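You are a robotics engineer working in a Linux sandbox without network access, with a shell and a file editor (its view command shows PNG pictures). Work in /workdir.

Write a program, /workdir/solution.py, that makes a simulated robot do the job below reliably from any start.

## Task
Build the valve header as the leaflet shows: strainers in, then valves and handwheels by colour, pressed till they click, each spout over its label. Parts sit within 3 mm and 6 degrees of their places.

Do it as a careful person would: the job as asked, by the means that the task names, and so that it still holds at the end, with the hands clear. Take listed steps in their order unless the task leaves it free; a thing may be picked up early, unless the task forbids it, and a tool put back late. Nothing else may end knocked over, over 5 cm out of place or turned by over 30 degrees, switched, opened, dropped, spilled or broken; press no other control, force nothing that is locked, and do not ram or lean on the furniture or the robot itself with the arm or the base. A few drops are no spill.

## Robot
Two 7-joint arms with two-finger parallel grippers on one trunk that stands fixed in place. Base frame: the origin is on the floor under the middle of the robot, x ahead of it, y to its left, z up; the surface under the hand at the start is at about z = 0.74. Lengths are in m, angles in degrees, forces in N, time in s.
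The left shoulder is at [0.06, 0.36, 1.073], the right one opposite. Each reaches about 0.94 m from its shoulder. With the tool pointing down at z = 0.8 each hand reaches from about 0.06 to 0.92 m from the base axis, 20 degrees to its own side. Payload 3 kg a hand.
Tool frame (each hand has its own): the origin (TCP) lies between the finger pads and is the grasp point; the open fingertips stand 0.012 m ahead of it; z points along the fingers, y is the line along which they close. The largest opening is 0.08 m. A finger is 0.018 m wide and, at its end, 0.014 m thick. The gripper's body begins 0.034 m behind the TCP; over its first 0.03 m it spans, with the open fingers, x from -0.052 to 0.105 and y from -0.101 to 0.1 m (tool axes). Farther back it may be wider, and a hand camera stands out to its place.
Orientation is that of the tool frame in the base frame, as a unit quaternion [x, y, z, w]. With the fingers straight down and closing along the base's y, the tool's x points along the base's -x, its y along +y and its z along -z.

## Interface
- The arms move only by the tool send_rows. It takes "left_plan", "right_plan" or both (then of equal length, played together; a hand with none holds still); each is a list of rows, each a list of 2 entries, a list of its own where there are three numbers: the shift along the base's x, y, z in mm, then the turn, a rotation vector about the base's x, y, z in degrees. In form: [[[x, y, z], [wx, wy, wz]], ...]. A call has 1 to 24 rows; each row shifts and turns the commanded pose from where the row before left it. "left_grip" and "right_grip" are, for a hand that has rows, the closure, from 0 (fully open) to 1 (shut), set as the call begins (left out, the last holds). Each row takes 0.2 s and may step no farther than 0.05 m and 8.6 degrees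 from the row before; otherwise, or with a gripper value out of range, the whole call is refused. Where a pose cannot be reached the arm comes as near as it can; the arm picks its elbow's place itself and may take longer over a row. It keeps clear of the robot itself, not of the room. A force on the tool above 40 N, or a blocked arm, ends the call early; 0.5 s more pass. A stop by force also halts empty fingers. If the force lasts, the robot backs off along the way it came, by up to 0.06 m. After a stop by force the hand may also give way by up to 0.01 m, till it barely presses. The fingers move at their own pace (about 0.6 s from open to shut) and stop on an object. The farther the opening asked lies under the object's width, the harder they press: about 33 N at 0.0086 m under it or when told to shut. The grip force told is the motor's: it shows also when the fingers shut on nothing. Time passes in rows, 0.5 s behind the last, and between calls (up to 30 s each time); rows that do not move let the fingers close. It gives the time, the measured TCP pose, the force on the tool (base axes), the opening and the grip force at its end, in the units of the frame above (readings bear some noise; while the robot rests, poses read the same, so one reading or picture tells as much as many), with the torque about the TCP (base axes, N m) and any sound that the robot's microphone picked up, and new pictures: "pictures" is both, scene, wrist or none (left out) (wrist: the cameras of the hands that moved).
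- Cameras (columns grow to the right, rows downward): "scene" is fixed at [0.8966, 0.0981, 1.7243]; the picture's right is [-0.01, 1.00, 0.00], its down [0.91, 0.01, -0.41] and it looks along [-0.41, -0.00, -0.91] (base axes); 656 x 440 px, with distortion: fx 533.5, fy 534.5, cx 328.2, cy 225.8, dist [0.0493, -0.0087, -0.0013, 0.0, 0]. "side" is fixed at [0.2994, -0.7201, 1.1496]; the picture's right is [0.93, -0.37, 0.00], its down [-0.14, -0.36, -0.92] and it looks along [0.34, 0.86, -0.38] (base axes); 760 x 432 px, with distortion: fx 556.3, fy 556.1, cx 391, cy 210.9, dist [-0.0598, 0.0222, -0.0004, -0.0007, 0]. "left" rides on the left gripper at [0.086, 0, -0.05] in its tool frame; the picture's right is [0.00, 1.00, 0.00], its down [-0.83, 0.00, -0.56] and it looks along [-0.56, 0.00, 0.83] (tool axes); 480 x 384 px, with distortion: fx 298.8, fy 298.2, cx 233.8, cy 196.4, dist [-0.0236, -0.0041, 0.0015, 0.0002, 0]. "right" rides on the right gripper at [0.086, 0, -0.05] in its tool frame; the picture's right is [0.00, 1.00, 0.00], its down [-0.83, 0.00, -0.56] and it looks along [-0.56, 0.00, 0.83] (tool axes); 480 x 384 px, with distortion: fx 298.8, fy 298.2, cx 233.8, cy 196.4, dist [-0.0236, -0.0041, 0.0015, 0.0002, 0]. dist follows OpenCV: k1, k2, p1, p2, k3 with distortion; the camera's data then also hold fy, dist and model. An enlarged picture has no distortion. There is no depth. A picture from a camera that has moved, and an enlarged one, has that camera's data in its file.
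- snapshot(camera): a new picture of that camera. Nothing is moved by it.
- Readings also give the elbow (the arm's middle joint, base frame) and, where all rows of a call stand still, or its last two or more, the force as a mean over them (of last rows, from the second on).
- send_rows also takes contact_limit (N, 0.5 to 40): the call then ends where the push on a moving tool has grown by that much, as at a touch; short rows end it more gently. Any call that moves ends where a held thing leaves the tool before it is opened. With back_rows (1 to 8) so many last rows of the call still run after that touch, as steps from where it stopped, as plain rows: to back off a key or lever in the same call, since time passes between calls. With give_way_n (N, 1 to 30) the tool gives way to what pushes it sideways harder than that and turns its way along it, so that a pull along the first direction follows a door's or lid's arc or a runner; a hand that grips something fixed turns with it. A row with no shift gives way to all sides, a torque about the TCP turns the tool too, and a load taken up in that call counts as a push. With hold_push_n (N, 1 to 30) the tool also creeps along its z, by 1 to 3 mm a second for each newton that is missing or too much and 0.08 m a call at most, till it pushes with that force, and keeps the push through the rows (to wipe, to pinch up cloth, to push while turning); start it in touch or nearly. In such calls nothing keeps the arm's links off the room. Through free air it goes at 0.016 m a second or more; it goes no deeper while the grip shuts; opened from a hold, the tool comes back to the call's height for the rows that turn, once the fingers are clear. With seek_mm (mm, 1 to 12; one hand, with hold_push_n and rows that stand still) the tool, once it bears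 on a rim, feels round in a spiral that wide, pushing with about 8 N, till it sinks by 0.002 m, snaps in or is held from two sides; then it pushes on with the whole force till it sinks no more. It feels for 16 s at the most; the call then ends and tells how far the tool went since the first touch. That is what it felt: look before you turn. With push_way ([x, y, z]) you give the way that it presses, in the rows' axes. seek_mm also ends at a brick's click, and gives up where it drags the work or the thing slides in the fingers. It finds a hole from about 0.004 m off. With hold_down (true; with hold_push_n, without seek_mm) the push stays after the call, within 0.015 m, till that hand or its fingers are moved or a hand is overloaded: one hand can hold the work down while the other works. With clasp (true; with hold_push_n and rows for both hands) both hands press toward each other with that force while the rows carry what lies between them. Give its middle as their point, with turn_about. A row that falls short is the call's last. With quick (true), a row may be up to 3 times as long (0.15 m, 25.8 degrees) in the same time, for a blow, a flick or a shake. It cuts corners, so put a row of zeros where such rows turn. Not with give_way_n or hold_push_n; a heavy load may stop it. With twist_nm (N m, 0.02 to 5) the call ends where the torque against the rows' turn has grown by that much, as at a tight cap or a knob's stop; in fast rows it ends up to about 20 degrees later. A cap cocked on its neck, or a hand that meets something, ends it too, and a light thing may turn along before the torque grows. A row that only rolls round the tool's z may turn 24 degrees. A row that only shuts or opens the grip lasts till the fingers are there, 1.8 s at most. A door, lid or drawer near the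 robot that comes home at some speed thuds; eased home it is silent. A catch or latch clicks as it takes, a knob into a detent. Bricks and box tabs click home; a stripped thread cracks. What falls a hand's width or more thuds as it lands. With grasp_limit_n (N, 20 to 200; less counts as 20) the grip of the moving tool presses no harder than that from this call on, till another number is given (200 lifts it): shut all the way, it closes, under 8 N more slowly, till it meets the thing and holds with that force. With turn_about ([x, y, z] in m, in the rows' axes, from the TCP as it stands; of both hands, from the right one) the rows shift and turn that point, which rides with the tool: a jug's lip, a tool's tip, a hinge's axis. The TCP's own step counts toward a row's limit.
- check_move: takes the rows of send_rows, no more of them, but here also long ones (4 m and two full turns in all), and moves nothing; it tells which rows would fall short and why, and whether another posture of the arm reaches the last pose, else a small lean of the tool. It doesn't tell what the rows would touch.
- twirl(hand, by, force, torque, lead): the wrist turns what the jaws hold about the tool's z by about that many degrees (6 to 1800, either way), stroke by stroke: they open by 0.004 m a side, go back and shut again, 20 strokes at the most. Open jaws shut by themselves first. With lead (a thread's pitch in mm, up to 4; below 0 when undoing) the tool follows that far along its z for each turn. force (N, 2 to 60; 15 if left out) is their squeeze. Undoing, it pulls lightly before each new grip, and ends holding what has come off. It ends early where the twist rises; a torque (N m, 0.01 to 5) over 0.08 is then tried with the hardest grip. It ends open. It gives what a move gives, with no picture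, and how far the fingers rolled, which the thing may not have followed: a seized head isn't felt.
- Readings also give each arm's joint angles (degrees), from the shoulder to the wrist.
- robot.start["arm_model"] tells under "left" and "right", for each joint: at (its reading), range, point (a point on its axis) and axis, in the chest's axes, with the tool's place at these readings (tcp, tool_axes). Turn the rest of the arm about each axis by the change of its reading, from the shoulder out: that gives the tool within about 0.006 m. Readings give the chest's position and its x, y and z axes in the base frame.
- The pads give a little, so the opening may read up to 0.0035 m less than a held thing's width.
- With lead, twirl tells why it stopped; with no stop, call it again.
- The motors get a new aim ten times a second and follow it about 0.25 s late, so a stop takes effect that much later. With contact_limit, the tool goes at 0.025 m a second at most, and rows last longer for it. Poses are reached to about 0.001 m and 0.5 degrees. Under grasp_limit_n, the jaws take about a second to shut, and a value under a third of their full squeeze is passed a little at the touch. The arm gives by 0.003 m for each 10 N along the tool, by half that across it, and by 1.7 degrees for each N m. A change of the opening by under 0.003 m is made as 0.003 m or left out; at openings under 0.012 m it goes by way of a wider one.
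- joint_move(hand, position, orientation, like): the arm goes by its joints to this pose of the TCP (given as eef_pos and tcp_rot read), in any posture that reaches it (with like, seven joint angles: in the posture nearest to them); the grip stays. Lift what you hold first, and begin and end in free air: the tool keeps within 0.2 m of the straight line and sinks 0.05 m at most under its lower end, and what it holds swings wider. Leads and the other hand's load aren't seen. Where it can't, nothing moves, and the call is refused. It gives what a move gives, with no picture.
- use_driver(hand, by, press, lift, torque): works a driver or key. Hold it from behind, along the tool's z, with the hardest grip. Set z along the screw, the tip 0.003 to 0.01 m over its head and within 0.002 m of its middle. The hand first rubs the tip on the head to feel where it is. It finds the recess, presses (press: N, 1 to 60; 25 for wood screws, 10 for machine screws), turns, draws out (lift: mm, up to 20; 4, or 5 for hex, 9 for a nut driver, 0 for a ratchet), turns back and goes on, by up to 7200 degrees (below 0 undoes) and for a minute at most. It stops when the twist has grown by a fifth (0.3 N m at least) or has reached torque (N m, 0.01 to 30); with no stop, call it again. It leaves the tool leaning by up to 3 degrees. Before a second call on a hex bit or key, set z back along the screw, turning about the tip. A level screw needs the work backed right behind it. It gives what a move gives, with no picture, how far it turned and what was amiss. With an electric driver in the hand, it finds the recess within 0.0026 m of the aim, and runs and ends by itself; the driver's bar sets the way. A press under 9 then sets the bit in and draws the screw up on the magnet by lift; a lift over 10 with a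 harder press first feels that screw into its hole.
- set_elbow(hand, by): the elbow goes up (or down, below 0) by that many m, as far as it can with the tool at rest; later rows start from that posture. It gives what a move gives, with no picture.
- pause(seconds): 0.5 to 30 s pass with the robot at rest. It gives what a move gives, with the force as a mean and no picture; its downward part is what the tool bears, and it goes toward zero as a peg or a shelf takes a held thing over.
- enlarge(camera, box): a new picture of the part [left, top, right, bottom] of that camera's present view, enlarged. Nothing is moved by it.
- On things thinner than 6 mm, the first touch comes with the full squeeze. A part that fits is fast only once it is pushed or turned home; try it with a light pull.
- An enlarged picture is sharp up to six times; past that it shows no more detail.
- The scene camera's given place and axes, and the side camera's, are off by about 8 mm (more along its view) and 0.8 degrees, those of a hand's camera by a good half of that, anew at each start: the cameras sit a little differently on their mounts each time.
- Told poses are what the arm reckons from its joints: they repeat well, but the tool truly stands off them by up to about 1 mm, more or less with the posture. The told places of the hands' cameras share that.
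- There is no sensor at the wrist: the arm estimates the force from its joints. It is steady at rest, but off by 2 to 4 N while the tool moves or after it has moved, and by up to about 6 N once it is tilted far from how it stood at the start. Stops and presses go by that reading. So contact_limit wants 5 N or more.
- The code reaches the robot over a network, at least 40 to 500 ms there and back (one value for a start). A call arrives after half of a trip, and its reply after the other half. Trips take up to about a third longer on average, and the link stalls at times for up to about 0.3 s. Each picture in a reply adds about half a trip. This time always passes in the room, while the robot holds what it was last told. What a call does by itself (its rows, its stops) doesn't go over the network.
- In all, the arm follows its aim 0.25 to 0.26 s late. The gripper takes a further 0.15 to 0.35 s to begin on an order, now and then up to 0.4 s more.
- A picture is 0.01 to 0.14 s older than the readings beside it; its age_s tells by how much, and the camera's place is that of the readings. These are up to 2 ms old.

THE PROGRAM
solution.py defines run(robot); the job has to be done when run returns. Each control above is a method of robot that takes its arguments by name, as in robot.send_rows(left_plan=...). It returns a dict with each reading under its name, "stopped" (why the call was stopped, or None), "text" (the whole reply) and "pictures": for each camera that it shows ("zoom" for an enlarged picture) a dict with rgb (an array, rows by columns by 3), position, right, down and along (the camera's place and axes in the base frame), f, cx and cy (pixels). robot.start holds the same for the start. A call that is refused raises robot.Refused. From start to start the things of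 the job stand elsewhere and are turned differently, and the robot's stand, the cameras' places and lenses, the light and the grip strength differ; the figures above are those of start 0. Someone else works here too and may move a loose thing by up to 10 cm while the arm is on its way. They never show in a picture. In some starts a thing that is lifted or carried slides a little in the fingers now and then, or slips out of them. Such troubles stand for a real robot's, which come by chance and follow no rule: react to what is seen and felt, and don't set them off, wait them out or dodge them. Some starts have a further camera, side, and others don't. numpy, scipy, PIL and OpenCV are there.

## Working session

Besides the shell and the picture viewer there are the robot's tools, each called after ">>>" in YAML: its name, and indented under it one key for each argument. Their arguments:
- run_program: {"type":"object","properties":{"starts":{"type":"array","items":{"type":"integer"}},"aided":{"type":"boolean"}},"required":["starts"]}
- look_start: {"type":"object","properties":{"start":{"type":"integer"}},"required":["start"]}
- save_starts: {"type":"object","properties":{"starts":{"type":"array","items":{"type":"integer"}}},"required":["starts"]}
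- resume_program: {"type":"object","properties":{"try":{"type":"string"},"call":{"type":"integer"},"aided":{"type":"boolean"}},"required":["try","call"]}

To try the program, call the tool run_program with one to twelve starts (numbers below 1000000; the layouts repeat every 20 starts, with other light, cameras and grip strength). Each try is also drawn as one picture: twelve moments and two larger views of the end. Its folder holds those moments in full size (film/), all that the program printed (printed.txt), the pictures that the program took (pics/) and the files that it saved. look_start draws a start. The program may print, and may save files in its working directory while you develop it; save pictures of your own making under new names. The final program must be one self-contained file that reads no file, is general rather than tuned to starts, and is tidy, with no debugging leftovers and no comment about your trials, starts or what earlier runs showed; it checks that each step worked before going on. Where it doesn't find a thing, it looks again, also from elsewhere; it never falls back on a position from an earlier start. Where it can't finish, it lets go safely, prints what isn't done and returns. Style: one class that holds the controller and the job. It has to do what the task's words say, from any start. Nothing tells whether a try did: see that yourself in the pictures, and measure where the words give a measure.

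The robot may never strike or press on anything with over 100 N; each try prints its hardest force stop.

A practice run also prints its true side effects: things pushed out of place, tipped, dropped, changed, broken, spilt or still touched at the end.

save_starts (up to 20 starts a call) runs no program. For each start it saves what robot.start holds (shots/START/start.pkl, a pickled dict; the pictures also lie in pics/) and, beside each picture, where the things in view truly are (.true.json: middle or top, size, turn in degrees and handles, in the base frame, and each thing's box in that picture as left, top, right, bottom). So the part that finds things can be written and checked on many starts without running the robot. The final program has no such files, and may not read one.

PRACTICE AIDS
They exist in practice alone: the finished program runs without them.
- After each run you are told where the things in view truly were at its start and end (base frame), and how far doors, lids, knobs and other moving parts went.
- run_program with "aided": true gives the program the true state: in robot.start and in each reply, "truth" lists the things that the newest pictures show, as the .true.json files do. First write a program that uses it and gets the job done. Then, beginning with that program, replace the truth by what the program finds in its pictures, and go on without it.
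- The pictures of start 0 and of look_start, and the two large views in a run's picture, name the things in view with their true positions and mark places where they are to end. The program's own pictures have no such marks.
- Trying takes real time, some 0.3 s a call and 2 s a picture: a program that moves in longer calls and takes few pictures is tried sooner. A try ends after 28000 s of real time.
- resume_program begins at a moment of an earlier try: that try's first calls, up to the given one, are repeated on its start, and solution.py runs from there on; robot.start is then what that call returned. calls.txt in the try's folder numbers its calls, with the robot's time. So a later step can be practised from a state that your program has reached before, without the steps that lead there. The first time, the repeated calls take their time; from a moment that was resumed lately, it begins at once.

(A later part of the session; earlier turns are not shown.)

```bash
cd /workdir && cat src/a_vision.py
```

```text
"""Builds the valve header: strainers into the ports, then valves and handwheels by colour.

Things are found by matching their outlines to the edges in the hand cameras' pictures.
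Lengths are in mm and angles in degrees; a pose is a 4 x 4 matrix in the base frame.
A part's frame has its origin in the middle of its foot and z along its axis; a valve's spout
points along -x. The header's frame lies on the table under the row of ports, with y along
that row and the labels toward -x.
"""
from types import SimpleNamespace

import cv2
import numpy as np
from scipy import ndimage
from scipy.spatial.transform import Rotation

TABLE = 740.0
TRAY_FLOOR = 5.0
PORT_Y = (-120.0, -40.0, 40.0, 120.0)
PORT_TOP = 76.0
LABEL_X, LABEL_Z, LABEL_SIZE = -58.0, 11.2, (30.0, 60.0)
HUES = {"red": (-25, 11, 0.42), "yellow": (41, 68, 0.58),      # from, to, least saturation
        "green": (85, 170, 0.25), "blue": (195, 250, 0.3)}

# Turned shapes. A ring is an edge: radius, height, slopes of the normals of the two faces that
# meet in it, number of samples. A flank is a cylinder's silhouette: radius, from, to, samples.
PROFILES = {
    "strainer": dict(rings=[(6.95, 38, 45, 90, 24), (8.5, 1.9, -45, 0, 18)],
                     flanks=[(8.5, 4, 35, 10)],
                     stripes=[(8.55, z, 0, 0, 12) for z in range(7, 32, 3)]),
    "valve": dict(rings=[(18.25, 0, -90, 0, 36), (18.25, 14.3, 0, 0, 30), (17.96, 51.7, 0, 41, 36),
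                         (10.95, 59.75, 41, 90, 18), (2.8, 71.35, 45, 90, 8)],
                  flanks=[(18.25, 1, 13, 3), (17.82, 16, 37, 6), (17.96, 39, 51, 4), (3.96, 62, 69, 3)]),
    "wheel": dict(rings=[(19.5, 0, -90, 0, 44), (19.5, 14.5, 0, 76, 52)], flanks=[]),
    "spout": dict(rings=[(5.4, 34, 78, 90, 20), (8.0, 34, 30, 90, 14)], flanks=[(9.0, 24, 32, 4)]),
    "port": dict(rings=[(9.07, 74.7, 90, 90, 20), (12.4, 76, 0, 90, 20)], flanks=[(12.4, 54, 73, 4)]),
}
SPOUT_Z = 43.5
PAD = SimpleNamespace(half=8.84, thick=9.53, back=-5.0, front=10.1)
SURE = 0.55                                    # a match this good is taken for the thing
FINGERTIP = 12.0
SHOULDERS = {"left": (60.0, 360.0), "right": (60.0, -360.0)}
EASY_REACH, FULL_REACH = 770.0, 805.0

# grip: the TCP's height over the foot; width: the opening that a good grip reads;
# rim and seat: the foot's height over the table where it starts to go in and where it is home.
PARTS = {
    "strainer": SimpleNamespace(radius=8.5, height=38.0, grip=35.5, width=16.3, opening=32.0, rim=76.0, seat=50.0),
    "valve": SimpleNamespace(radius=18.25, height=71.4, grip=45.0, width=36.0, opening=56.0, rim=88.0, seat=49.0),
    "wheel": SimpleNamespace(radius=19.5, height=17.0, grip=14.5, width=38.0, opening=49.0, rim=120.5, seat=109.0),
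}


# ---------------------------------------------------------------- geometry

def frame(shift=(0, 0, 0), turn=(0, 0, 0)):
    """Pose (or array of poses) from a shift and a rotation vector."""
    shift, turn = np.broadcast_arrays(np.asarray(shift, float), np.asarray(turn, float))
    pose = np.zeros(shift.shape[:-1] + (4, 4))
    rotation = Rotation.from_rotvec(np.radians(turn.reshape(-1, 3))).as_matrix()
    pose[..., :3, :3] = rotation.reshape(shift.shape[:-1] + (3, 3))
    pose[..., :3, 3] = shift
    pose[..., 3, 3] = 1
    return pose


def inverse(pose):
    return np.linalg.inv(pose)


def turned(pose, vectors):
    return vectors @ np.swapaxes(pose[..., :3, :3], -1, -2)


def placed(pose, points):
    return turned(pose, points) + pose[..., None, :3, 3]


def turn_of(pose):
    return Rotation.from_matrix(pose[:3, :3]).as_rotvec(degrees=True)


def yaw_of(pose):
    return np.degrees(np.arctan2(-pose[0, 1], pose[1, 1]))


def tilt_of(pose):
    return np.degrees(np.arccos(np.clip(pose[2, 2], -1, 1)))


def wrapped(angle, period=360):
    return (angle + period / 2) % period - period / 2


def raised(pose, height):
    return frame((0, 0, height)) @ pose


def levelled(pose):
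    return frame(pose[:3, 3], (0, 0, yaw_of(pose)))


def apart(a, b):
    """Distance of two poses, seen from above."""
    return np.linalg.norm(a[:2, 3] - b[:2, 3])


def grid(*axes):
    return np.stack(np.meshgrid(*axes, indexing="ij"), -1).reshape(-1, len(axes))


# ---------------------------------------------------------------- outlines
# An outline is a function of the eye's places (B x 3, in the thing's frame). It gives
# B x N x 8: point, tangent, whether it is seen, and whether it is a dark line, not a step.

def samples(points, tangents, seen, stripe=False):
    out = np.empty(seen.shape + (8,), np.float32)
    out[..., :3], out[..., 3:6], out[..., 6], out[..., 7] = points, tangents, seen, stripe
    return out


def lathe(name, eye):
    profile = PROFILES[name]
    bearing = np.arctan2(eye[:, 1], eye[:, 0])[:, None]
    distance, height = np.hypot(eye[:, 0], eye[:, 1])[:, None], eye[:, 2:]
    pieces = []
    for key in ("rings", "stripes"):
        for radius, z, below, above, count in profile.get(key, ()):
            angle = (np.arange(count) + 0.5) * 2 * np.pi / count
            ahead = distance * np.cos(angle) - radius
            seen = np.any([ahead * np.cos(s) + (height - z) * np.sin(s) > 0.05 * distance
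                           for s in np.radians([below, above])], axis=0)
            c, s = np.cos(bearing + angle), np.sin(bearing + angle)
            pieces.append(samples(np.stack([radius * c, radius * s, np.full_like(c, z)], -1),
                                  np.stack([-s, c, 0 * c], -1), seen, key == "stripes"))
    for radius, low, high, count in profile["flanks"]:
        angle = bearing + np.repeat([-1, 1], count) * np.arccos(radius / np.maximum(distance, radius))
        z = np.broadcast_to(np.tile(np.linspace(low, high, count), 2), angle.shape)
        pieces.append(samples(np.stack([radius * np.cos(angle), radius * np.sin(angle), z], -1),
                              (0, 0, 1), np.broadcast_to(distance > 2 * radius, angle.shape)))
    return np.concatenate(pieces, 1)


def lathe_at(name, pose, eye):
    out = lathe(name, placed(inverse(pose), eye))
    out[..., :3], out[..., 3:6] = placed(pose, out[..., :3]), turned(pose, out[..., 3:6])
    return out


def segments(ends, count, eye):
    ends = np.asarray(ends, float)
    along = ends[:, 1] - ends[:, 0]
    points = ends[:, None, 0] + along[:, None] * np.linspace(0.1, 0.9, count)[:, None]
    tangents = np.repeat(along / np.linalg.norm(along, axis=1, keepdims=True), count, 0)
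    return samples(points.reshape(-1, 3), tangents, np.ones((len(eye), len(tangents)), bool))


def shaded(out, eye, balls):
    """Marks as unseen what lies behind the given balls (x, y, z, radius)."""
    rays = eye[:, None] - out[..., :3]
    rays /= np.linalg.norm(rays, axis=-1, keepdims=True)
    for *centre, radius in balls:
        offset = centre - out[..., :3]
        along = (offset * rays).sum(-1)
        out[..., 6] *= (along < 0) | ((offset ** 2).sum(-1) - along ** 2 > radius ** 2)
    return out


def strainer_outline(eye):
    return lathe("strainer", eye)


def wheel_outline(eye):
    return lathe("wheel", eye)


def valve_body_outline(eye):
    return lathe("valve", eye)


def valve_outline(eye):
    spout = lathe_at("spout", frame((0, 0, SPOUT_Z), (0, -90, 0)), eye)
    body = shaded(lathe("valve", eye), eye, [(-24, 0, SPOUT_Z, 9.5), (-30, 0, SPOUT_Z, 9.5), (0, 0, 67, 2.5)])
    return np.concatenate([body, shaded(spout, eye, [(0, 0, 25, 18), (0, 0, 43, 18)])], 1)


def header_outline(bare):
    """Outline of the labels and of the ports with the given numbers."""
    corners = np.array([(-1, -1), (1, -1), (1, 1), (-1, 1)]) * LABEL_SIZE / 2
    edges = [[(LABEL_X + x, middle + y, LABEL_Z) for x, y in corners[[k - 1, k]]]
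             for middle in PORT_Y for k in range(4)]
    return lambda eye: np.concatenate(
        [segments(edges, 9, eye)] + [lathe_at("port", frame((0, PORT_Y[k], 0)), eye) for k in bare], 1)


def pads_outline(opening):
    """Edges of the finger pads in the tool's frame."""
    edges = []
    for side in (-1, 1):
        inner, outer = side * (opening / 2 + 1.5), side * (opening / 2 + PAD.thick)
        edges += [[(PAD.half, outer, PAD.front), (PAD.half, outer, PAD.back)],
                  [(PAD.half, inner, PAD.front), (PAD.half, outer, PAD.front)],
                  [(PAD.half, inner, PAD.back), (PAD.half, outer, PAD.back)],
                  [(-PAD.half, inner, PAD.back), (-PAD.half, outer - side, PAD.back)]]
    return lambda eye: segments(edges, 10, eye)


OUTLINES = {"strainer": strainer_outline, "valve": valve_outline, "wheel": wheel_outline}


# ---------------------------------------------------------------- pictures

def told_pose(picture):
    u, _, v = np.linalg.svd(np.array([picture["right"], picture["down"], picture["along"]]).T)
    pose = frame(np.asarray(picture["position"]) * 1000)
    pose[:3, :3] = u @ v
    return pose


def make_view(picture, pose, zoom=1.0):
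    """A picture with its lens, its camera's pose and what the searches need of it."""
    rgb = np.asarray(picture["rgb"]).astype(np.float32)
    smooth = cv2.GaussianBlur(rgb, (0, 0), 0.7)
    gx, gy = (cv2.Sobel(smooth, -1, dx, 1 - dx) / 8 for dx in (1, 0))
    tensor = np.dstack([(gx * gx - gy * gy).sum(2), (2 * gx * gy).sum(2), (gx * gx + gy * gy).sum(2)])
    return SimpleNamespace(
        pose=pose, zoom=zoom, image=smooth, tensor=tensor, fields={},
        noise=max(float(np.sqrt(np.percentile(tensor[..., 2], 35))), 1.0),
        free=np.ones(rgb.shape[:2], np.uint8), size=np.array(rgb.shape[1::-1]),
        focal=np.array([picture["f"], picture.get("fy", picture["f"])]),
        centre=np.array([picture["cx"], picture["cy"]]) - 0.5,
        dist=np.asarray(picture.get("dist", np.zeros(5)), float))


def to_pixels(view, points):
    """Pixels of points given in the camera's frame."""
    depth = np.maximum(points[..., 2], 5)
    x, y = np.clip(points[..., 0] / depth, -1.5, 1.5), np.clip(points[..., 1] / depth, -1.5, 1.5)
    k1, k2, p1, p2, k3 = map(float, view.dist)
    r = x * x + y * y
    gain = 1 + r * (k1 + r * (k2 + r * k3))
    return np.stack([x * gain + 2 * p1 * x * y + p2 * (r + 2 * x * x),
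                     y * gain + p1 * (r + 2 * y * y) + 2 * p2 * x * y], -1) * view.focal + view.centre


def project(view, points):
    return to_pixels(view, placed(inverse(view.pose), np.atleast_2d(points)))


def on_level(view, pixels, z):
    """Where the pixels' rays meet the level z."""
    lens = np.array([[view.focal[0], 0, view.centre[0]], [0, view.focal[1], view.centre[1]], [0, 0, 1]])
    flat = cv2.undistortPoints(np.asarray(pixels, float).reshape(-1, 1, 2), lens, view.dist)[:, 0]
    rays = turned(view.pose, np.c_[flat, np.ones(len(flat))])
    return view.pose[:3, 3] + rays * ((z - view.pose[2, 3]) / np.minimum(rays[:, 2], -0.05))[:, None]


def cover(view, points):
    """Marks the picture as hidden where the hull of these points lies."""
    hull = cv2.convexHull(np.round(project(view, points)).astype(np.int32))
    cv2.fillConvexPoly(view.free, hull, 0)


def pixel_index(view, pixels):
    """Row and column of the pixels, and whether each is in the picture and not hidden."""
    inside = np.all((pixels > 2) & (pixels < view.size - 3), -1)
    column, row = np.moveaxis(np.clip(pixels + 0.5, 0, view.size - 1).astype(np.int32), -1, 0)
    return row, column, inside & (view.free[row, column] > 0)


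def colour_masks(rgb):
    hue, saturation, value = np.moveaxis(cv2.cvtColor(rgb.astype(np.float32) / 255, cv2.COLOR_RGB2HSV), -1, 0)
    return {name: ((hue - low) % 360 < high - low) & (saturation > least) & (value > 0.08)
            for name, (low, high, least) in HUES.items()}


def colour_shares(view, points):
    """Share of each colour among those of the points that the picture shows."""
    row, column, shown = pixel_index(view, project(view, points))
    if shown.sum() < 4:
        return dict.fromkeys(HUES, 0.0)
    return {name: mask.mean() for name, mask in colour_masks(view.image[row[shown], column[shown]][None]).items()}


# ---------------------------------------------------------------- matching outlines to edges

def drawn(view, outline, poses):
    """The outline at each pose: its samples, their pixels and their directions in the picture."""
    in_camera = inverse(view.pose) @ poses
    out = outline(inverse(in_camera)[:, :3, 3])
    in_camera = in_camera.astype(np.float32)
    points = placed(in_camera, out[..., :3])
    pixels = to_pixels(view, points)
    along = to_pixels(view, points + 0.2 * turned(in_camera, out[..., 3:6])) - pixels
    return out, pixels, along / (np.linalg.norm(along, axis=-1, keepdims=True) + 1e-9)


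def match(view, outline, poses, blur=1.0, least_shown=0.6):
    """How well the picture's edges run along the outline at each pose: about 0 by chance, 1 at best."""
    if blur not in view.fields:
        tensor = cv2.GaussianBlur(view.tensor, (0, 0), 0.6)
        field = tensor[..., :2] / (tensor[..., 2:] + (2.2 * view.noise) ** 2)
        view.fields[blur] = cv2.GaussianBlur(field, (0, 0), blur)
    scores = []
    for batch in np.array_split(poses, len(poses) // 1500 + 1):
        out, pixels, along = drawn(view, outline, batch)
        row, column, shown = pixel_index(view, pixels)
        field = view.fields[blur][row, column]
        agree = field[..., 0] * (along[..., 1] ** 2 - along[..., 0] ** 2) - 2 * field[..., 1] * along.prod(-1)
        used = out[..., 6] * shown
        scores.append((agree * used).sum(1) / np.maximum(used.sum(1), least_shown * out[..., 6].sum(1) + 1))
    return np.concatenate(scores)


def nearest_edges(view, outline, pose, span):
    """For the outline's seen points, the edge within span pixels across it: points, edges, normals."""
    out, pixels, along = (a[0] for a in drawn(view, outline, pose[None]))
    keep = (out[:, 6] > 0) & pixel_index(view, pixels)[2]
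    out, pixels, along = out[keep], pixels[keep], along[keep]
    if not len(out):
        return np.zeros((0, 3)), np.zeros((0, 2)), np.zeros((0, 2))
    normals = along[:, ::-1] * (-1, 1)
    steps = np.arange(-span - 3, span + 3.01, 0.5)
    across = 0
    for slide in (-1.2, 0, 1.2):
        at = (pixels + slide * along)[:, None] + steps[:, None] * normals[:, None]
        across = across + cv2.remap(view.image, at.astype(np.float32), None, cv2.INTER_CUBIC,
                                    borderMode=cv2.BORDER_REPLICATE) / 3
    step = np.linalg.norm(across[:, 6:-2] - across[:, 2:-6], axis=2) / 2
    line = (across[:, 8:] + across[:, :-8] - 2 * across[:, 4:-4]).mean(2) / 2
    strength, steps = np.where(out[:, 7:] > 0, line, step), steps[5:-5]
    before, middle, after = strength[:, :-2], strength[:, 1:-1], strength[:, 2:]
    peaks = (middle >= before) & (middle > after) & (middle > 2 * view.noise)
    merit = peaks * np.sqrt(np.abs(middle)) * np.exp(-(steps / span) ** 2)
    best = np.arange(len(out)), merit.argmax(1)
    found = peaks[best]
    offset = steps[best[1]] + 0.25 * (before - after)[best] / np.minimum((before - 2 * middle + after)[best], -1e-6)
    return out[found, :3], (pixels + offset[:, None] * normals)[found], normals[found]


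def pull(view, outline, pose, span, nudges):
    """Normal equations for the parameters of nudges, which are poses in the camera's frame:
    the present one, then one for a step of 0.01 in each parameter."""
    points, edges, normals = nearest_edges(view, outline, pose, span * view.zoom ** 0.6)
    errors = ((to_pixels(view, placed(nudges, points)) - edges) * normals).sum(-1) / view.zoom ** 0.6
    slopes = (errors[1:] - errors[0]) / 0.01
    weights = 1 / (1 + (errors[0] / max(span / 3, 0.4)) ** 2) ** 2
    return (slopes * weights) @ slopes.T, (slopes * weights) @ errors[0]


def nudged(values):
    values = values + np.vstack([np.zeros(6), 0.01 * np.eye(6)])
    return frame(values[:, :3], values[:, 3:])


def refine(views, outline, pose, spread, spans=(4, 3, 3, 2, 2, 1.5, 1.5, 1.5), pivot=None):
    """Fits the outline to the edges. spread is how far it may shift along and turn about
    the axes of the pivot, which is its own pose unless another is given."""
    values, prior = np.zeros(6), 1 / np.square(spread)
    before = pose if pivot is None else pivot
    after = inverse(before) @ pose
    for span in spans:
        poses = before @ nudged(values) @ after
        matrix, vector = np.diag(prior), prior * values
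        for view in views:
            a, b = pull(view, outline, poses[0], span, inverse(view.pose) @ poses)
            matrix, vector = matrix + a, vector + b
        values = values - np.linalg.solve(matrix, vector)
    return before @ frame(values[:3], values[3:]) @ after


def mount_error(views, header):
    """Fits one hand camera's true place on its mount to its pictures of its own finger pads and of
    the header, which the last of them showed at that pose. Gives that correction and the header's pose."""
    told, last = [view.pose for view in views], views[-1]
    shifts = grid(*[np.arange(-14, 14.1, 0.7)] * 2, np.arange(-14, 15, 2.0))
    moves = last.pose @ frame(shifts) @ inverse(last.pose)
    best = sum(match(view, pads_outline(view.opening), view.pose @ frame(-shifts) @ inverse(view.pose) @ view.tool, 1.5)
               for view in views[-2:]).argmax()
    values, header = np.r_[shifts[best], np.zeros(9)], levelled(moves[best] @ header)
    prior = 1 / np.square([5, 5, 5, 0.6, 0.6, 0.6, 20, 20, 10, 0.01, 0.01, 5])
    ports = header_outline(range(4))
    for span in (4, 4, 4, 3, 3, 3, 2, 2, 1.5, 1.5, 1.5):
        mounts, headers = nudged(values[:6]), header @ nudged(values[6:])
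        matrix, vector = np.diag(prior), prior * values
        for view, pose in zip(views, told):
            view.pose = pose @ mounts[0]
            cameras = inverse(pose @ mounts)
            a, b = pull(view, ports, headers[0], span, np.concatenate([cameras @ headers[0], cameras[0] @ headers[1:]]))
            matrix, vector = matrix + a, vector + b
            a, b = pull(view, pads_outline(view.opening), view.tool, min(span, 3), cameras @ view.tool)
            matrix[:6, :6] += 2 * a
            vector[:6] += 2 * b
        values = values - np.linalg.solve(matrix, vector)
    return frame(values[:3], values[3:6]), header @ frame(values[6:9], values[9:])


# ---------------------------------------------------------------- finding things

def label_blobs(view, z):
    """Coloured patches of a label's size: colour, middle, yaw."""
    blobs = []
    for colour, mask in colour_masks(view.image).items():
        mask = cv2.morphologyEx(mask.astype(np.uint8), cv2.MORPH_CLOSE, np.ones((3, 3), np.uint8))
        for contour in cv2.findContours(mask, cv2.RETR_EXTERNAL, cv2.CHAIN_APPROX_NONE)[0]:
            if len(contour) < 40:
                continue
            flat = on_level(view, contour[:, 0], z)[:, :2].astype(np.float32)
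            middle, (a, b), angle = cv2.minAreaRect(flat)
            if a > b:
                a, b, angle = b, a, angle + 90
            filled = cv2.contourArea(cv2.convexHull(flat)) / max(a * b, 1)
            if abs(a - LABEL_SIZE[0]) < 6 and abs(b - LABEL_SIZE[1]) < 8 and filled > 0.85:
                blobs.append((colour, np.array(middle), wrapped(angle, 180)))
    return blobs


def header_guesses(view, table, order):
    """Poses of the header that the labels in the picture allow; order is their colours, if known."""
    blobs = label_blobs(view, table + LABEL_Z)
    for colour, middle, yaw in blobs:
        for _, other, _ in blobs:
            dx, dy = other - middle
            row = wrapped(np.degrees(np.arctan2(-dx, dy)), 180)
            if 60 < np.hypot(dx, dy) < 260 and abs(wrapped(row - yaw, 180)) < 6:
                yaw = row
        for slot, y in enumerate(PORT_Y):
            if order is None or order[slot] == colour:
                yield frame((*middle, table), (0, 0, yaw)) @ frame((-LABEL_X, -y, 0))


def label_colours(view, header):
    """The labels' colours, port by port: "plain" where there is none, None where it isn't seen."""
    rim = np.array([(x, y, 0) for x, y in grid(np.linspace(-13, 13, 5), np.linspace(-28, 28, 9))
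                    if abs(x) > 12 or abs(y) > 27])
    colours = []
    for y in PORT_Y:
        points = placed(header, rim + (LABEL_X, y, LABEL_Z))
        shares = dict(colour_shares(view, points), plain=0.4)
        seen = pixel_index(view, project(view, points))[2].mean() > 0.4
        colours.append(max(shares, key=shares.get) if seen else None)
    return colours


def part_colour(view, kind, pose):
    """A wheel's colour or that of a valve's collar; None where it can't be told."""
    eye = placed(inverse(pose), view.pose[None, :3, 3])
    angle = np.arctan2(eye[0, 1], eye[0, 0]) + np.radians(np.arange(-75, 76, 7.5))
    rings = [(18.3, 3), (18.3, 7), (18.3, 11)] if kind == "valve" else [(19.5, 7), (14, 15.5), (6, 16.5), (-10, 16)]
    points = np.vstack([np.c_[r * np.cos(angle), r * np.sin(angle), np.full_like(angle, z)] for r, z in rings])
    if kind == "valve":
        out = samples(points, 0, np.ones((1, len(points)), bool))
        points = points[shaded(out, eye, [(-24, 0, SPOUT_Z, 10), (-30, 0, SPOUT_Z, 10)])[0, :, 6] > 0]
    shares = colour_shares(view, placed(pose, points)) if len(points) else dict.fromkeys(HUES, 0.0)
    if kind == "valve":
        shares["yellow"] *= 0.3                    # brass looks much like it
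    colour = max(shares, key=shares.get)
    return colour if shares[colour] > (0.15 if kind == "valve" else 0.6) else None


def spout_turned(view, pose):
    """The valve's pose turned about its axis to where the spout is seen."""
    poses = pose @ frame(turn=np.outer(np.arange(0, 360, 3), (0, 0, 1)))
    return poses[match(view, lambda eye: valve_outline(eye)[:, -42:], poses, 1.0).argmax()]


def rib_turned(view, pose):
    """The wheel's pose turned about its axis, by the least angle, to where its eight ribs are seen."""
    angle = np.radians(np.arange(0, 360, 1.0))
    band = [placed(pose, np.c_[r * np.cos(angle), r * np.sin(angle), np.full_like(angle, 14.3)]) for r in (20.0, 20.4)]
    pixels = np.array([project(view, points) for points in band])
    seen = cv2.remap(view.image, pixels.astype(np.float32), None, cv2.INTER_LINEAR).mean(0)
    bumps = np.linalg.norm(seen - ndimage.median_filter(seen, (25, 1), mode="wrap"), axis=1)
    bumps = np.sqrt(bumps) * pixel_index(view, pixels[0])[2]
    folded = ndimage.gaussian_filter1d(bumps.reshape(8, 45).sum(0), 2, mode="wrap")
    return pose @ frame(turn=(0, 0, wrapped(float(folded.argmax()), 45)))


def fit_standing(views, kind, pose):
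    """Fits a part that stands near the pose; gives it as a record with its score."""
    view, spread = views[-1], (6, 6, 3, 0.3, 0.3, 0.01)
    if kind == "valve":
        pose = spout_turned(view, refine(views, valve_body_outline, pose, spread, (4, 3, 2, 2)))
        spread = (3, 3, 3, 0.3, 0.3, 5)
    pose = refine(views, OUTLINES[kind], pose, spread)
    if kind == "wheel":
        pose = rib_turned(view, frame(pose[:3, 3]))
    return SimpleNamespace(kind=kind, pose=levelled(pose),
                           score=match(view, OUTLINES[kind], pose[None], 0.6)[0],
                           colour=None if kind == "strainer" else part_colour(view, kind, pose))


def standing_candidates(view, kind, table, count, near=None, within=np.inf):
    """The places on the table or a tray where a standing part matches best."""
    middle, stride = {"strainer": (20, 3), "valve": (35, 4), "wheel": (8, 4)}[kind]
    columns, rows = np.arange(0, view.size[0], stride), np.arange(0, view.size[1], stride)
    foot = table + TRAY_FLOOR * 0.6
    poses = frame(on_level(view, grid(columns, rows), foot + middle) - (0, 0, middle))
    wanted = np.linalg.norm(poses[:, :3, 3] - view.pose[:3, 3], axis=1) < 1.5 * view.focal[0]
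    if near is not None:
        wanted &= np.linalg.norm(poses[:, :2, 3] - near[:2, 3], axis=1) < within
    scores = np.zeros(len(poses))
    if wanted.any():
        scores[wanted] = match(view, valve_body_outline if kind == "valve" else OUTLINES[kind], poses[wanted], stride / 2.5)
    tops = scores == ndimage.maximum_filter(scores.reshape(len(columns), -1), 5).ravel()
    found = []
    for index in np.argsort(-scores * tops)[:count]:
        if scores[index] > 0.15:
            around = poses[index] @ frame(grid(*[np.arange(-3, 3.1, 0.75)] * 2, [-3, 2]))
            outline = valve_body_outline if kind == "valve" else OUTLINES[kind]
            found.append(fit_standing([view], kind, around[match(view, outline, around, 1.0).argmax()]))
    return found
```

```bash
cd /workdir && cat src/b_job.py | head -420
```

```text
def fit_header(view, pose, bare):
    """Fits the header near the pose; gives the fit and its score."""
    outline = header_outline(bare)
    pose = refine([view], outline, levelled(pose), (8, 8, 3, 0.15, 0.15, 3), (6, 5, 4, 3, 2, 2, 1.5, 1.5))
    return pose, match(view, outline, pose[None], 0.6, 0.25)[0]


def fit_held(views, kind, pose):
    """Fits a part between the fingers, which may have slid or swung there; gives the fit and its score."""
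    view, tool = views[-1], views[-1].tool
    x, z, swing = grid(np.arange(-9, 9.1, 1.5), np.arange(-9, 19, 1.5), np.arange(-20, 21, 4)).T
    poses = tool @ frame(np.c_[x, 0 * x, z], np.outer(swing, (0, 1, 0))) @ inverse(tool) @ pose
    scores = match(views[0], OUTLINES[kind], poses, 1.5)
    spread = (4, 0.7, 4, 0.7, 5, 5 if kind == "valve" else 0.01)
    fits = [refine(views[:1], OUTLINES[kind], start, spread, pivot=tool)
            for start in [pose, *poses[np.argsort(-scores)[:3]]]]
    pose = fits[match(view, OUTLINES[kind], np.array(fits), 1.0).argmax()]
    pose = refine(views[-1:], OUTLINES[kind], pose, spread, (3, 2, 2, 1.5, 1.5, 1.5), tool)
    return pose, match(view, OUTLINES[kind], pose[None], 0.6)[0]


# ---------------------------------------------------------------- the hand among the things

def pointing_down(position, yaw=0.0):
    """The tool with its fingers down and, at yaw 0, its camera on the robot's side."""
    return frame(position, (0, 0, yaw)) @ frame(turn=(0, 180, 0))


def path(start, end, step):
    """Poses from one to the other that begin and end gently, no farther apart than step."""
    shift, turn = end[:3, 3] - start[:3, 3], turn_of(end @ inverse(start))
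    count = int(np.ceil(1.5 * max(np.linalg.norm(shift) / step, np.linalg.norm(turn) / 8))) + 1
    share = np.linspace(0, 1, count + 1)[1:, None]
    share = share * share * (3 - 2 * share)
    poses = frame(turn=share * turn) @ start
    poses[:, :3, 3] = start[:3, 3] + share * shift
    return list(poses)


def finger_corners(opening, side):
    pad = grid((-10, 10), (opening / 2 - 1, opening / 2 + 13), (-8, FINGERTIP + 1))
    root = grid((-13, 13), (opening / 2 + 2, opening / 2 + 26), (-30,))
    return np.vstack([pad, root]) * (1, side, 1)


def hull_points(kind):
    """Points around a part, in its frame."""
    angle, z = grid(np.radians(np.arange(0, 360, 20)), (-1, PARTS[kind].height)).T
    return np.c_[(PARTS[kind].radius + 1.5) * np.c_[np.cos(angle), np.sin(angle)], z]


def clearance(tool, opening, obstacles):
    """Least gap between a hand that comes down to this pose and the obstacles (x, y, top, radius)."""
    boxes = [((-10, opening / 2, -FINGERTIP), (10, opening / 2 + 14)), ((-12, opening / 2, 10), (12, opening / 2 + 24)),
             ((-52, 0, 34), (130, 104))]
    obstacles = np.asarray(obstacles, float).reshape(-1, 4)
    x, y, z = placed(inverse(tool), obstacles[:, :3]).T
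    least = np.inf
    for (x0, y0, bottom), (x1, y1) in boxes:
        beside = np.hypot(x - np.clip(x, x0, x1), np.abs(y) - np.clip(np.abs(y), y0, y1)) - obstacles[:, 3]
        least = np.maximum(beside, 3 * (z + bottom)).min(initial=least)
    return least


# ---------------------------------------------------------------- the job

class HeaderJob:
    """Drives the two hands and keeps what is known of the things on the table.

    A step that goes wrong raises RuntimeError; the part is then looked for and tried again.
    """

    def __init__(self, robot):
        self.robot = robot
        self.hands = [SimpleNamespace(name=name, correction=np.eye(4), held=None, parked=False) for name in SHOULDERS]
        self.read(robot.start)
        for hand in self.hands:
            hand.aim = hand.tool
            hand.mount = inverse(hand.tool) @ told_pose(robot.start["pictures"][hand.name])
        self.table = TABLE
        self.header = None
        self.colours = None
        self.loose = []
        self.mounted = {}
        self.blocked = []

    # ------------------------------------------------------------ moving

    def read(self, reply):
        for hand in self.hands:
            if f"{hand.name}_eef_pos" in reply:
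                hand.tool = frame(np.asarray(reply[f"{hand.name}_eef_pos"]) * 1000)
                hand.tool[:3, :3] = Rotation.from_quat(reply[f"{hand.name}_tcp_rot"]).as_matrix()
                hand.force = np.asarray(reply[f"{hand.name}_contact_force"], float)
                hand.width = reply[f"{hand.name}_grip_width"] * 1000
        return reply

    def send(self, hand, poses, opening=None, **options):
        """Plays rows through the poses; gives the last reply. Rows count from the commanded pose, hand.aim."""
        if opening is not None:
            options[f"{hand.name}_grip"] = float(np.clip(1 - opening / 80, 0, 1))
        hand.parked = False
        for first in range(0, len(poses), 24):
            batch = poses[first:first + 24]
            rows = [[(b[:3, 3] - a[:3, 3]).tolist(), turn_of(b @ inverse(a)).tolist()]
                    for a, b in zip([hand.aim] + batch, batch)]
            reply = self.read(self.robot.send_rows(**{f"{hand.name}_plan": rows}, **options))
            hand.aim = hand.tool if reply["stopped"] else batch[-1]
            if hand.held and opening is None and hand.width < PARTS[hand.held.kind].width - 6:
                kind, hand.held = hand.held.kind, None
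                raise RuntimeError(f"the {kind} slipped out of the {hand.name} hand")
            if reply["stopped"]:
                break
        return reply

    def glide(self, hand, *poses, step=30.0, **options):
        """Moves through free air by way of the poses."""
        rows = [row for a, b in zip((hand.aim,) + poses, poses) for row in path(a, b, step)]
        reply = self.send(hand, rows + [poses[-1]], **options)
        error = hand.tool[:3, 3] - poses[-1][:3, 3]
        if reply["stopped"] or np.linalg.norm(error) > 6:
            hand.aim = hand.tool
            raise RuntimeError(f"the {hand.name} hand did not get where it was sent: {reply['stopped']}")
        hand.aim = frame(hand.aim[:3, 3] + 0.3 * error) @ frame(turn=0.3 * turn_of(hand.tool @ inverse(hand.aim))) \
            @ frame(-hand.aim[:3, 3]) @ hand.aim

    def grip(self, hand, opening):
        self.send(hand, [hand.aim], opening=opening)

    def safe_height(self, hand):
        """The TCP's height at which the hand and its load pass over everything."""
        hang = PARTS[hand.held.kind].grip + 5 if hand.held else FINGERTIP
        return max(top for _, _, top, _ in self.obstacles()) + hang + 18

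    def travel(self, hand, pose, **options):
        """Goes to the pose over the things, the other hand having made room."""
        for other in self.hands:
            if other is not hand:
                self.park(other)
        self.cross(hand, pose, **options)

    def cross(self, hand, pose, **options):
        ways = [pose]
        if apart(hand.aim, pose) > 15 or abs(wrapped(yaw_of(hand.aim) - yaw_of(pose))) > 10:
            height = self.safe_height(hand)
            ways = [raised(end, height - end[2, 3]) for end in (hand.aim, pose) if end[2, 3] < height - 1] + ways
        self.glide(hand, *ways, **options)

    def park(self, hand):
        if not hand.parked:
            self.cross(hand, pointing_down((450, 1.2 * SHOULDERS[hand.name][1], self.table + 280)), step=45)
            hand.parked = True

    def reach(self, hand, pose):
        return np.linalg.norm(pose[:2, 3] - SHOULDERS[hand.name])

    def within_reach(self, hand, pose, reach):
        """The pose, drawn in toward the shoulder where it lies too far off."""
        inward = (SHOULDERS[hand.name] - pose[:2, 3]) * max(1 - reach / self.reach(hand, pose), 0)
        return frame((*inward, 0)) @ pose

    # ------------------------------------------------------------ looking

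    def view_of(self, hand, picture, zoom=1.0):
        told = told_pose(picture)
        view = make_view(picture, told @ hand.correction, zoom)
        view.tool, view.opening = told @ inverse(hand.mount), hand.width
        return view

    def look(self, hand):
        return self.view_of(hand, self.robot.snapshot(camera=hand.name)["pictures"][hand.name])

    def look_closer(self, hand, view, points):
        """An enlarged picture of the part of the view that shows the points."""
        pixels = np.clip(project(view, points), 0, view.size)
        low, high = pixels.min(0) - 8, pixels.max(0) + 8
        zoom = float(np.clip((view.size / (high - low)).min(), 1.5, 4))
        half = view.size / zoom / 2
        middle = np.clip((low + high) / 2, half, view.size - half)
        box = [int(value) for value in (*(middle - half), *(middle + half))]
        return self.view_of(hand, self.robot.enlarge(camera=hand.name, box=box)["pictures"]["zoom"], zoom)

    def past_hand(self, hand, view):
        """The view with the fingers and what they hold marked as hiding it."""
        view = SimpleNamespace(**{**vars(view), "free": view.free.copy()})
        for side in (-1, 1):
            cover(view, placed(view.tool, finger_corners(view.opening, side)))
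        if hand.held:
            cover(view, placed(view.tool @ hand.held.grasp, hull_points(hand.held.kind)))
        return view

    def port(self, number, height=0.0):
        """Upright pose over a port, turned as the header is."""
        return frame((self.header @ frame((0, PORT_Y[number], height)))[:3, 3], (0, 0, yaw_of(self.header)))

    def spot_header(self, view):
        """Brings the header's pose up to date, if the view shows it."""
        bare = [port for port in range(4) if ("valve", port) not in self.mounted]
        guesses = [] if self.header is None else [self.header]
        for guess in header_guesses(view, self.table, self.colours):
            if all(apart(guess, other) > 2 for other in guesses):
                guesses.append(guess)
        fits = [fit_header(view, guess, bare) for guess in guesses]
        poses = [pose for pose, score in fits if score > 0.5 and self.labels_agree(view, pose)]
        if poses:
            self.header = poses[match(view, header_outline(bare), np.array(poses), 0.6, 1.0).argmax()]
            self.table = self.header[2, 3]
        return bool(poses)

    def labels_agree(self, view, header):
        seen = label_colours(view, header)
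        if self.colours is None:
            return "plain" not in seen and len(set(seen) - {None}) >= 2
        return sum((colour == known) - (colour not in (None, known)) for colour, known in zip(seen, self.colours)) > 0

    def find_header(self):
        """Looks for the header from high over the table."""
        for x, y in grid((500, 600, 400), (0, 200, -200)):
            hand = self.hands[int(y <= 0)]
            self.travel(hand, pointing_down((x, y, self.table + 310)))
            if self.spot_header(self.past_hand(hand, self.look(hand))):
                return
        raise RuntimeError("the header is not to be seen")

    def calibrate(self, hand):
        """Finds how the hand's camera sits on its mount, from three pictures of the header,
        and reads the labels."""
        for attempt in range(4):
            middle = self.within_reach(hand, self.header @ frame((-40, 0, 175 + 10 * attempt)), 735)
            views, headers = [], []
            for x, y, z, yaw in ((-30, -60, 15, 20), (-30, 60, 15, -20), (25, 0, -15, 0)):
                self.travel(hand, pointing_down(middle[:3, 3] + (x, y, z), yaw_of(self.header) + yaw), opening=80)
                views.append(self.look(hand))
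                if self.spot_header(self.past_hand(hand, views[-1])):
                    headers.append(self.header)
            if len(headers) < len(views):
                self.find_header()
                continue
            change, header = mount_error(views, self.header)
            views = [self.past_hand(hand, view) for view in views]
            if min(match(view, header_outline(range(4)), header[None], 0.6, 0.25)[0] for view in views) > 0.6:
                hand.correction, self.header = hand.correction @ change, header
                readings = zip(*(label_colours(view, header) for view in views))
                colours = [max(HUES, key=reading.count) if set(reading) & set(HUES) else None for reading in readings]
                if set(colours) == set(HUES):
                    self.colours = colours
                if self.colours:
                    return
        raise RuntimeError("the header and its labels could not be measured")

    # ------------------------------------------------------------ the loose parts

    def obstacles(self, but=None):
        """What stands on the table, as upright cylinders: x, y, top, radius."""
        if self.header is None:
            return [(0, 0, self.table + 200, 0)]
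        things = [(part.pose, PARTS[part.kind].height, PARTS[part.kind].radius)
                  for part in self.loose if part is not but]
        things += [(self.header @ frame((0, y, 0)), 60 if abs(y) == 80 else 45, 17) for y in range(-140, 141, 20)]
        things += [(self.port(port), PORT_TOP, 13) for port in range(4)]
        for kind, port in self.mounted:
            things.append((self.port(port), PARTS[kind].seat + PARTS[kind].height, PARTS[kind].radius))
            if kind == "valve":
                things.append((self.port(port) @ frame((-25, 0, 0)), PARTS[kind].seat + SPOUT_Z + 9, 11))
        return [(*pose[:2, 3], pose[2, 3] + height, radius) for pose, height, radius in things]

    def leaflet(self):
        """The room kept for the leaflet, which leans back behind the header."""
        x, y = self.header[:2, 3]
        return [(x + 100 + 0.45 * z, y + dy, self.table + z, 12) for dy, z in grid(range(-250, 251, 20), range(20, 200, 30))]

    def on_open_table(self, pose):
        x, y = (inverse(self.header) @ pose)[:2, 3]
        behind = pose[0, 3] - self.header[0, 3] > 130 and abs(y) < 230
        far = min(self.reach(hand, pose) for hand in self.hands) > FULL_REACH + 40
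        return not (behind or far or -45 < x < 40 and abs(y) < 175)

    def note_parts(self, hand, view, kind, doubt, near=None, within=np.inf):
        """Looks for standing parts of one kind, closer at those that score over doubt, and notes them."""
        found, tried = [], []
        for part in sorted(standing_candidates(view, kind, self.table, 8, near, within), key=lambda p: -p.score):
            if part.score < doubt or not self.on_open_table(part.pose) or any(apart(part.pose, p) < 12 for p in tried):
                continue
            tried.append(part.pose)
            if part.score < SURE + 0.05 and doubt < SURE:
                close = self.look_closer(hand, view, placed(part.pose, hull_points(kind) * 1.3))
                part = fit_standing([self.past_hand(hand, close)], kind, part.pose)
            if part.score > SURE and (part.colour or kind != "wheel"):
                found.append(part)
        self.loose = [old for old in self.loose if all(apart(old.pose, new.pose) > 15 for new in found)] + found
        return found

    def forget(self, part):
        self.loose = [other for other in self.loose if other is not part]

    def lookouts(self, kind):
        """Places to search from, the likeliest first: beside the header, then all around it."""
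        side = 1 if kind == "valve" else -1
        first = (20, side * 305, 165) if kind == "strainer" else (-20, side * 305, 185)
        rest = [(x, side * y, 175) for x in (0, -130) for y in (300, 180, 420, 60, -60, -180, -300, -420)]
        for x, y, z in [first] + rest:
            pose = pointing_down(self.header[:3, 3] + (x, y, z))
            hand = min(self.hands, key=lambda hand: self.reach(hand, pose))
            yield hand, self.within_reach(hand, pose, EASY_REACH)

    def find(self, kind, colour, port):
        """A loose part of that kind and colour, searched for if none is known."""
        lookouts = self.lookouts(kind)
        while True:
            parts = [part for part in self.loose if part.kind == kind and part.colour in (colour, None)]
            if parts:
                return min(parts, key=lambda p: (p.colour != colour, apart(p.pose, self.port(port))))
            hand, pose = next(lookouts, (None, None))
            if hand is None:
                raise RuntimeError(f"no {kind} for port {port + 1} is to be seen")
            self.travel(hand, pose)
            view = self.past_hand(hand, self.look(hand))
            for each in PARTS:
                self.note_parts(hand, view, each, 0.35 if each == kind else SURE + 0.05)

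    def grasp_pose(self, hand, part):
        """Where the hand takes a standing part with the most room and the least turn."""
        shape, turn = PARTS[part.kind], yaw_of(part.pose)
        obstacles = self.obstacles(but=part) + self.leaflet()

        def cost(yaw):
            tool = pointing_down(part.pose[:3, 3] + (0, 0, shape.grip), yaw)
            askew = {"strainer": 0, "valve": wrapped(yaw - turn, 180), "wheel": wrapped(yaw - turn, 45)}[part.kind]
            crowded = max(6 - clearance(tool, shape.opening, obstacles), 0)
            crowded += 5 * sum(apart(tool, tried) < 8 and abs(wrapped(yaw - yaw_of(tried), 180)) < 20 for tried in self.blocked)
            return crowded + 0.01 * abs(yaw) + 0.1 * abs(askew) + 100 * (abs(askew) > 25), tool

        return min((cost(yaw) for yaw in np.arange(-90, 90.1, 1.5)), key=lambda option: option[0])[1]

    def look_again(self, hand, part, within):
        """The part as it stands now, which may not be where it was."""
        view = self.past_hand(hand, self.look(hand))
        self.forget(part)
        seen = fit_standing([view], part.kind, part.pose)
        if seen.score > SURE and seen.colour in (part.colour, None) and apart(seen.pose, part.pose) < 6:
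            self.loose.append(seen)
        else:
            found = [other for other in self.note_parts(hand, view, part.kind, 0.35, part.pose, within)
                     if None in (other.colour, part.colour) or other.colour == part.colour]
            if not found:
                raise RuntimeError(f"the {part.kind} is not where it was")
            seen = min(found, key=lambda other: apart(other.pose, part.pose) - 60 * (other.colour == part.colour))
        if seen.colour is None and apart(seen.pose, part.pose) < 15:
            seen.colour = part.colour
        return seen

    def pick(self, hand, part, colour):
        """Comes down on a standing part in stages, looking again at each, and lifts it."""
        shape = PARTS[part.kind]
        above = shape.height + FINGERTIP + 7 - shape.grip
        hover = self.table + 115 - part.pose[2, 3] - shape.grip
        stage = 0
        for _ in range(8):
            grasp = self.grasp_pose(hand, part)
            if stage == 0:
                self.travel(hand, raised(grasp, max(hover, above + 12)), opening=shape.opening)
            else:
                self.glide(hand, raised(grasp, above), contact_limit=6)
            before, part = part, self.look_again(hand, part, 130)
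            if part.colour not in (colour, None):
                raise RuntimeError(f"that {part.kind} is {part.colour}")
            stage = stage + 1 if apart(part.pose, before.pose) < (12, 4)[stage] else 0
            if stage == 2:
                break
        else:
            raise RuntimeError(f"the {part.kind} could not be pinned down")
        grasp = pointing_down(part.pose[:3, 3] + (0, 0, shape.grip), yaw_of(grasp))
        self.blocked.append(grasp)
        self.glide(hand, raised(grasp, above - 3), grasp, contact_limit=6)
        self.blocked.pop()
        self.grip(hand, 0)
        if abs(hand.width - shape.width) > 3:
            self.grip(hand, max(shape.opening, hand.width + 6))
            raise RuntimeError(f"the fingers did not close on the {part.kind}")
        self.forget(part)
        part.grasp, hand.held = inverse(hand.tool) @ part.pose, part
        part.grasp[1, 3] = 0
        try:
            self.glide(hand, raised(hand.aim, self.safe_height(hand) - hand.aim[2, 3]), step=12)
        except RuntimeError:
            self.loose.append(part)
            raise

    def check_hold(self, hand):
        """Measures how the part lies in the fingers; gives the view, for what lies beyond it."""
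        part, view = hand.held, self.look(hand)
        close = self.look_closer(hand, view, placed(view.tool @ part.grasp, hull_points(part.kind)))
        pose, score = fit_held([view, close], part.kind, view.tool @ part.grasp)
        if score < 0.35:
            raise RuntimeError(f"the {part.kind} can't be made out in the fingers")
        part.grasp = inverse(view.tool) @ pose
        if part.kind != "strainer":
            part.colour = part_colour(close, part.kind, pose) or part.colour
        return self.past_hand(hand, view)

    def tool_for(self, hand, place):
        """The tool's pose that brings the held part upright to the place, turned with it where that counts."""
        part = hand.held
        upright = pointing_down((0, 0, 0)) @ part.grasp
        turn = {"strainer": 0, "valve": yaw_of(upright), "wheel": wrapped(yaw_of(upright), 45)}[part.kind]
        return place @ frame(turn=(0, 0, yaw_of(upright) - turn)) @ inverse(part.grasp)

    def release(self, hand, rise):
        kind, hand.held = hand.held.kind, None
        self.grip(hand, PARTS[kind].opening)
        self.glide(hand, raised(hand.aim, rise), step=15)

    def put_down(self, hand):
        """Stands the held part on the free table before the header, where both hands reach it."""
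        part = hand.held
        spots = [frame((self.header[0, 3] - back, self.header[1, 3] / 2 + y, self.table))
                 for back, y in grid((165, 200), (0, 50, -50, 100, -100))]
        obstacles = self.obstacles()
```

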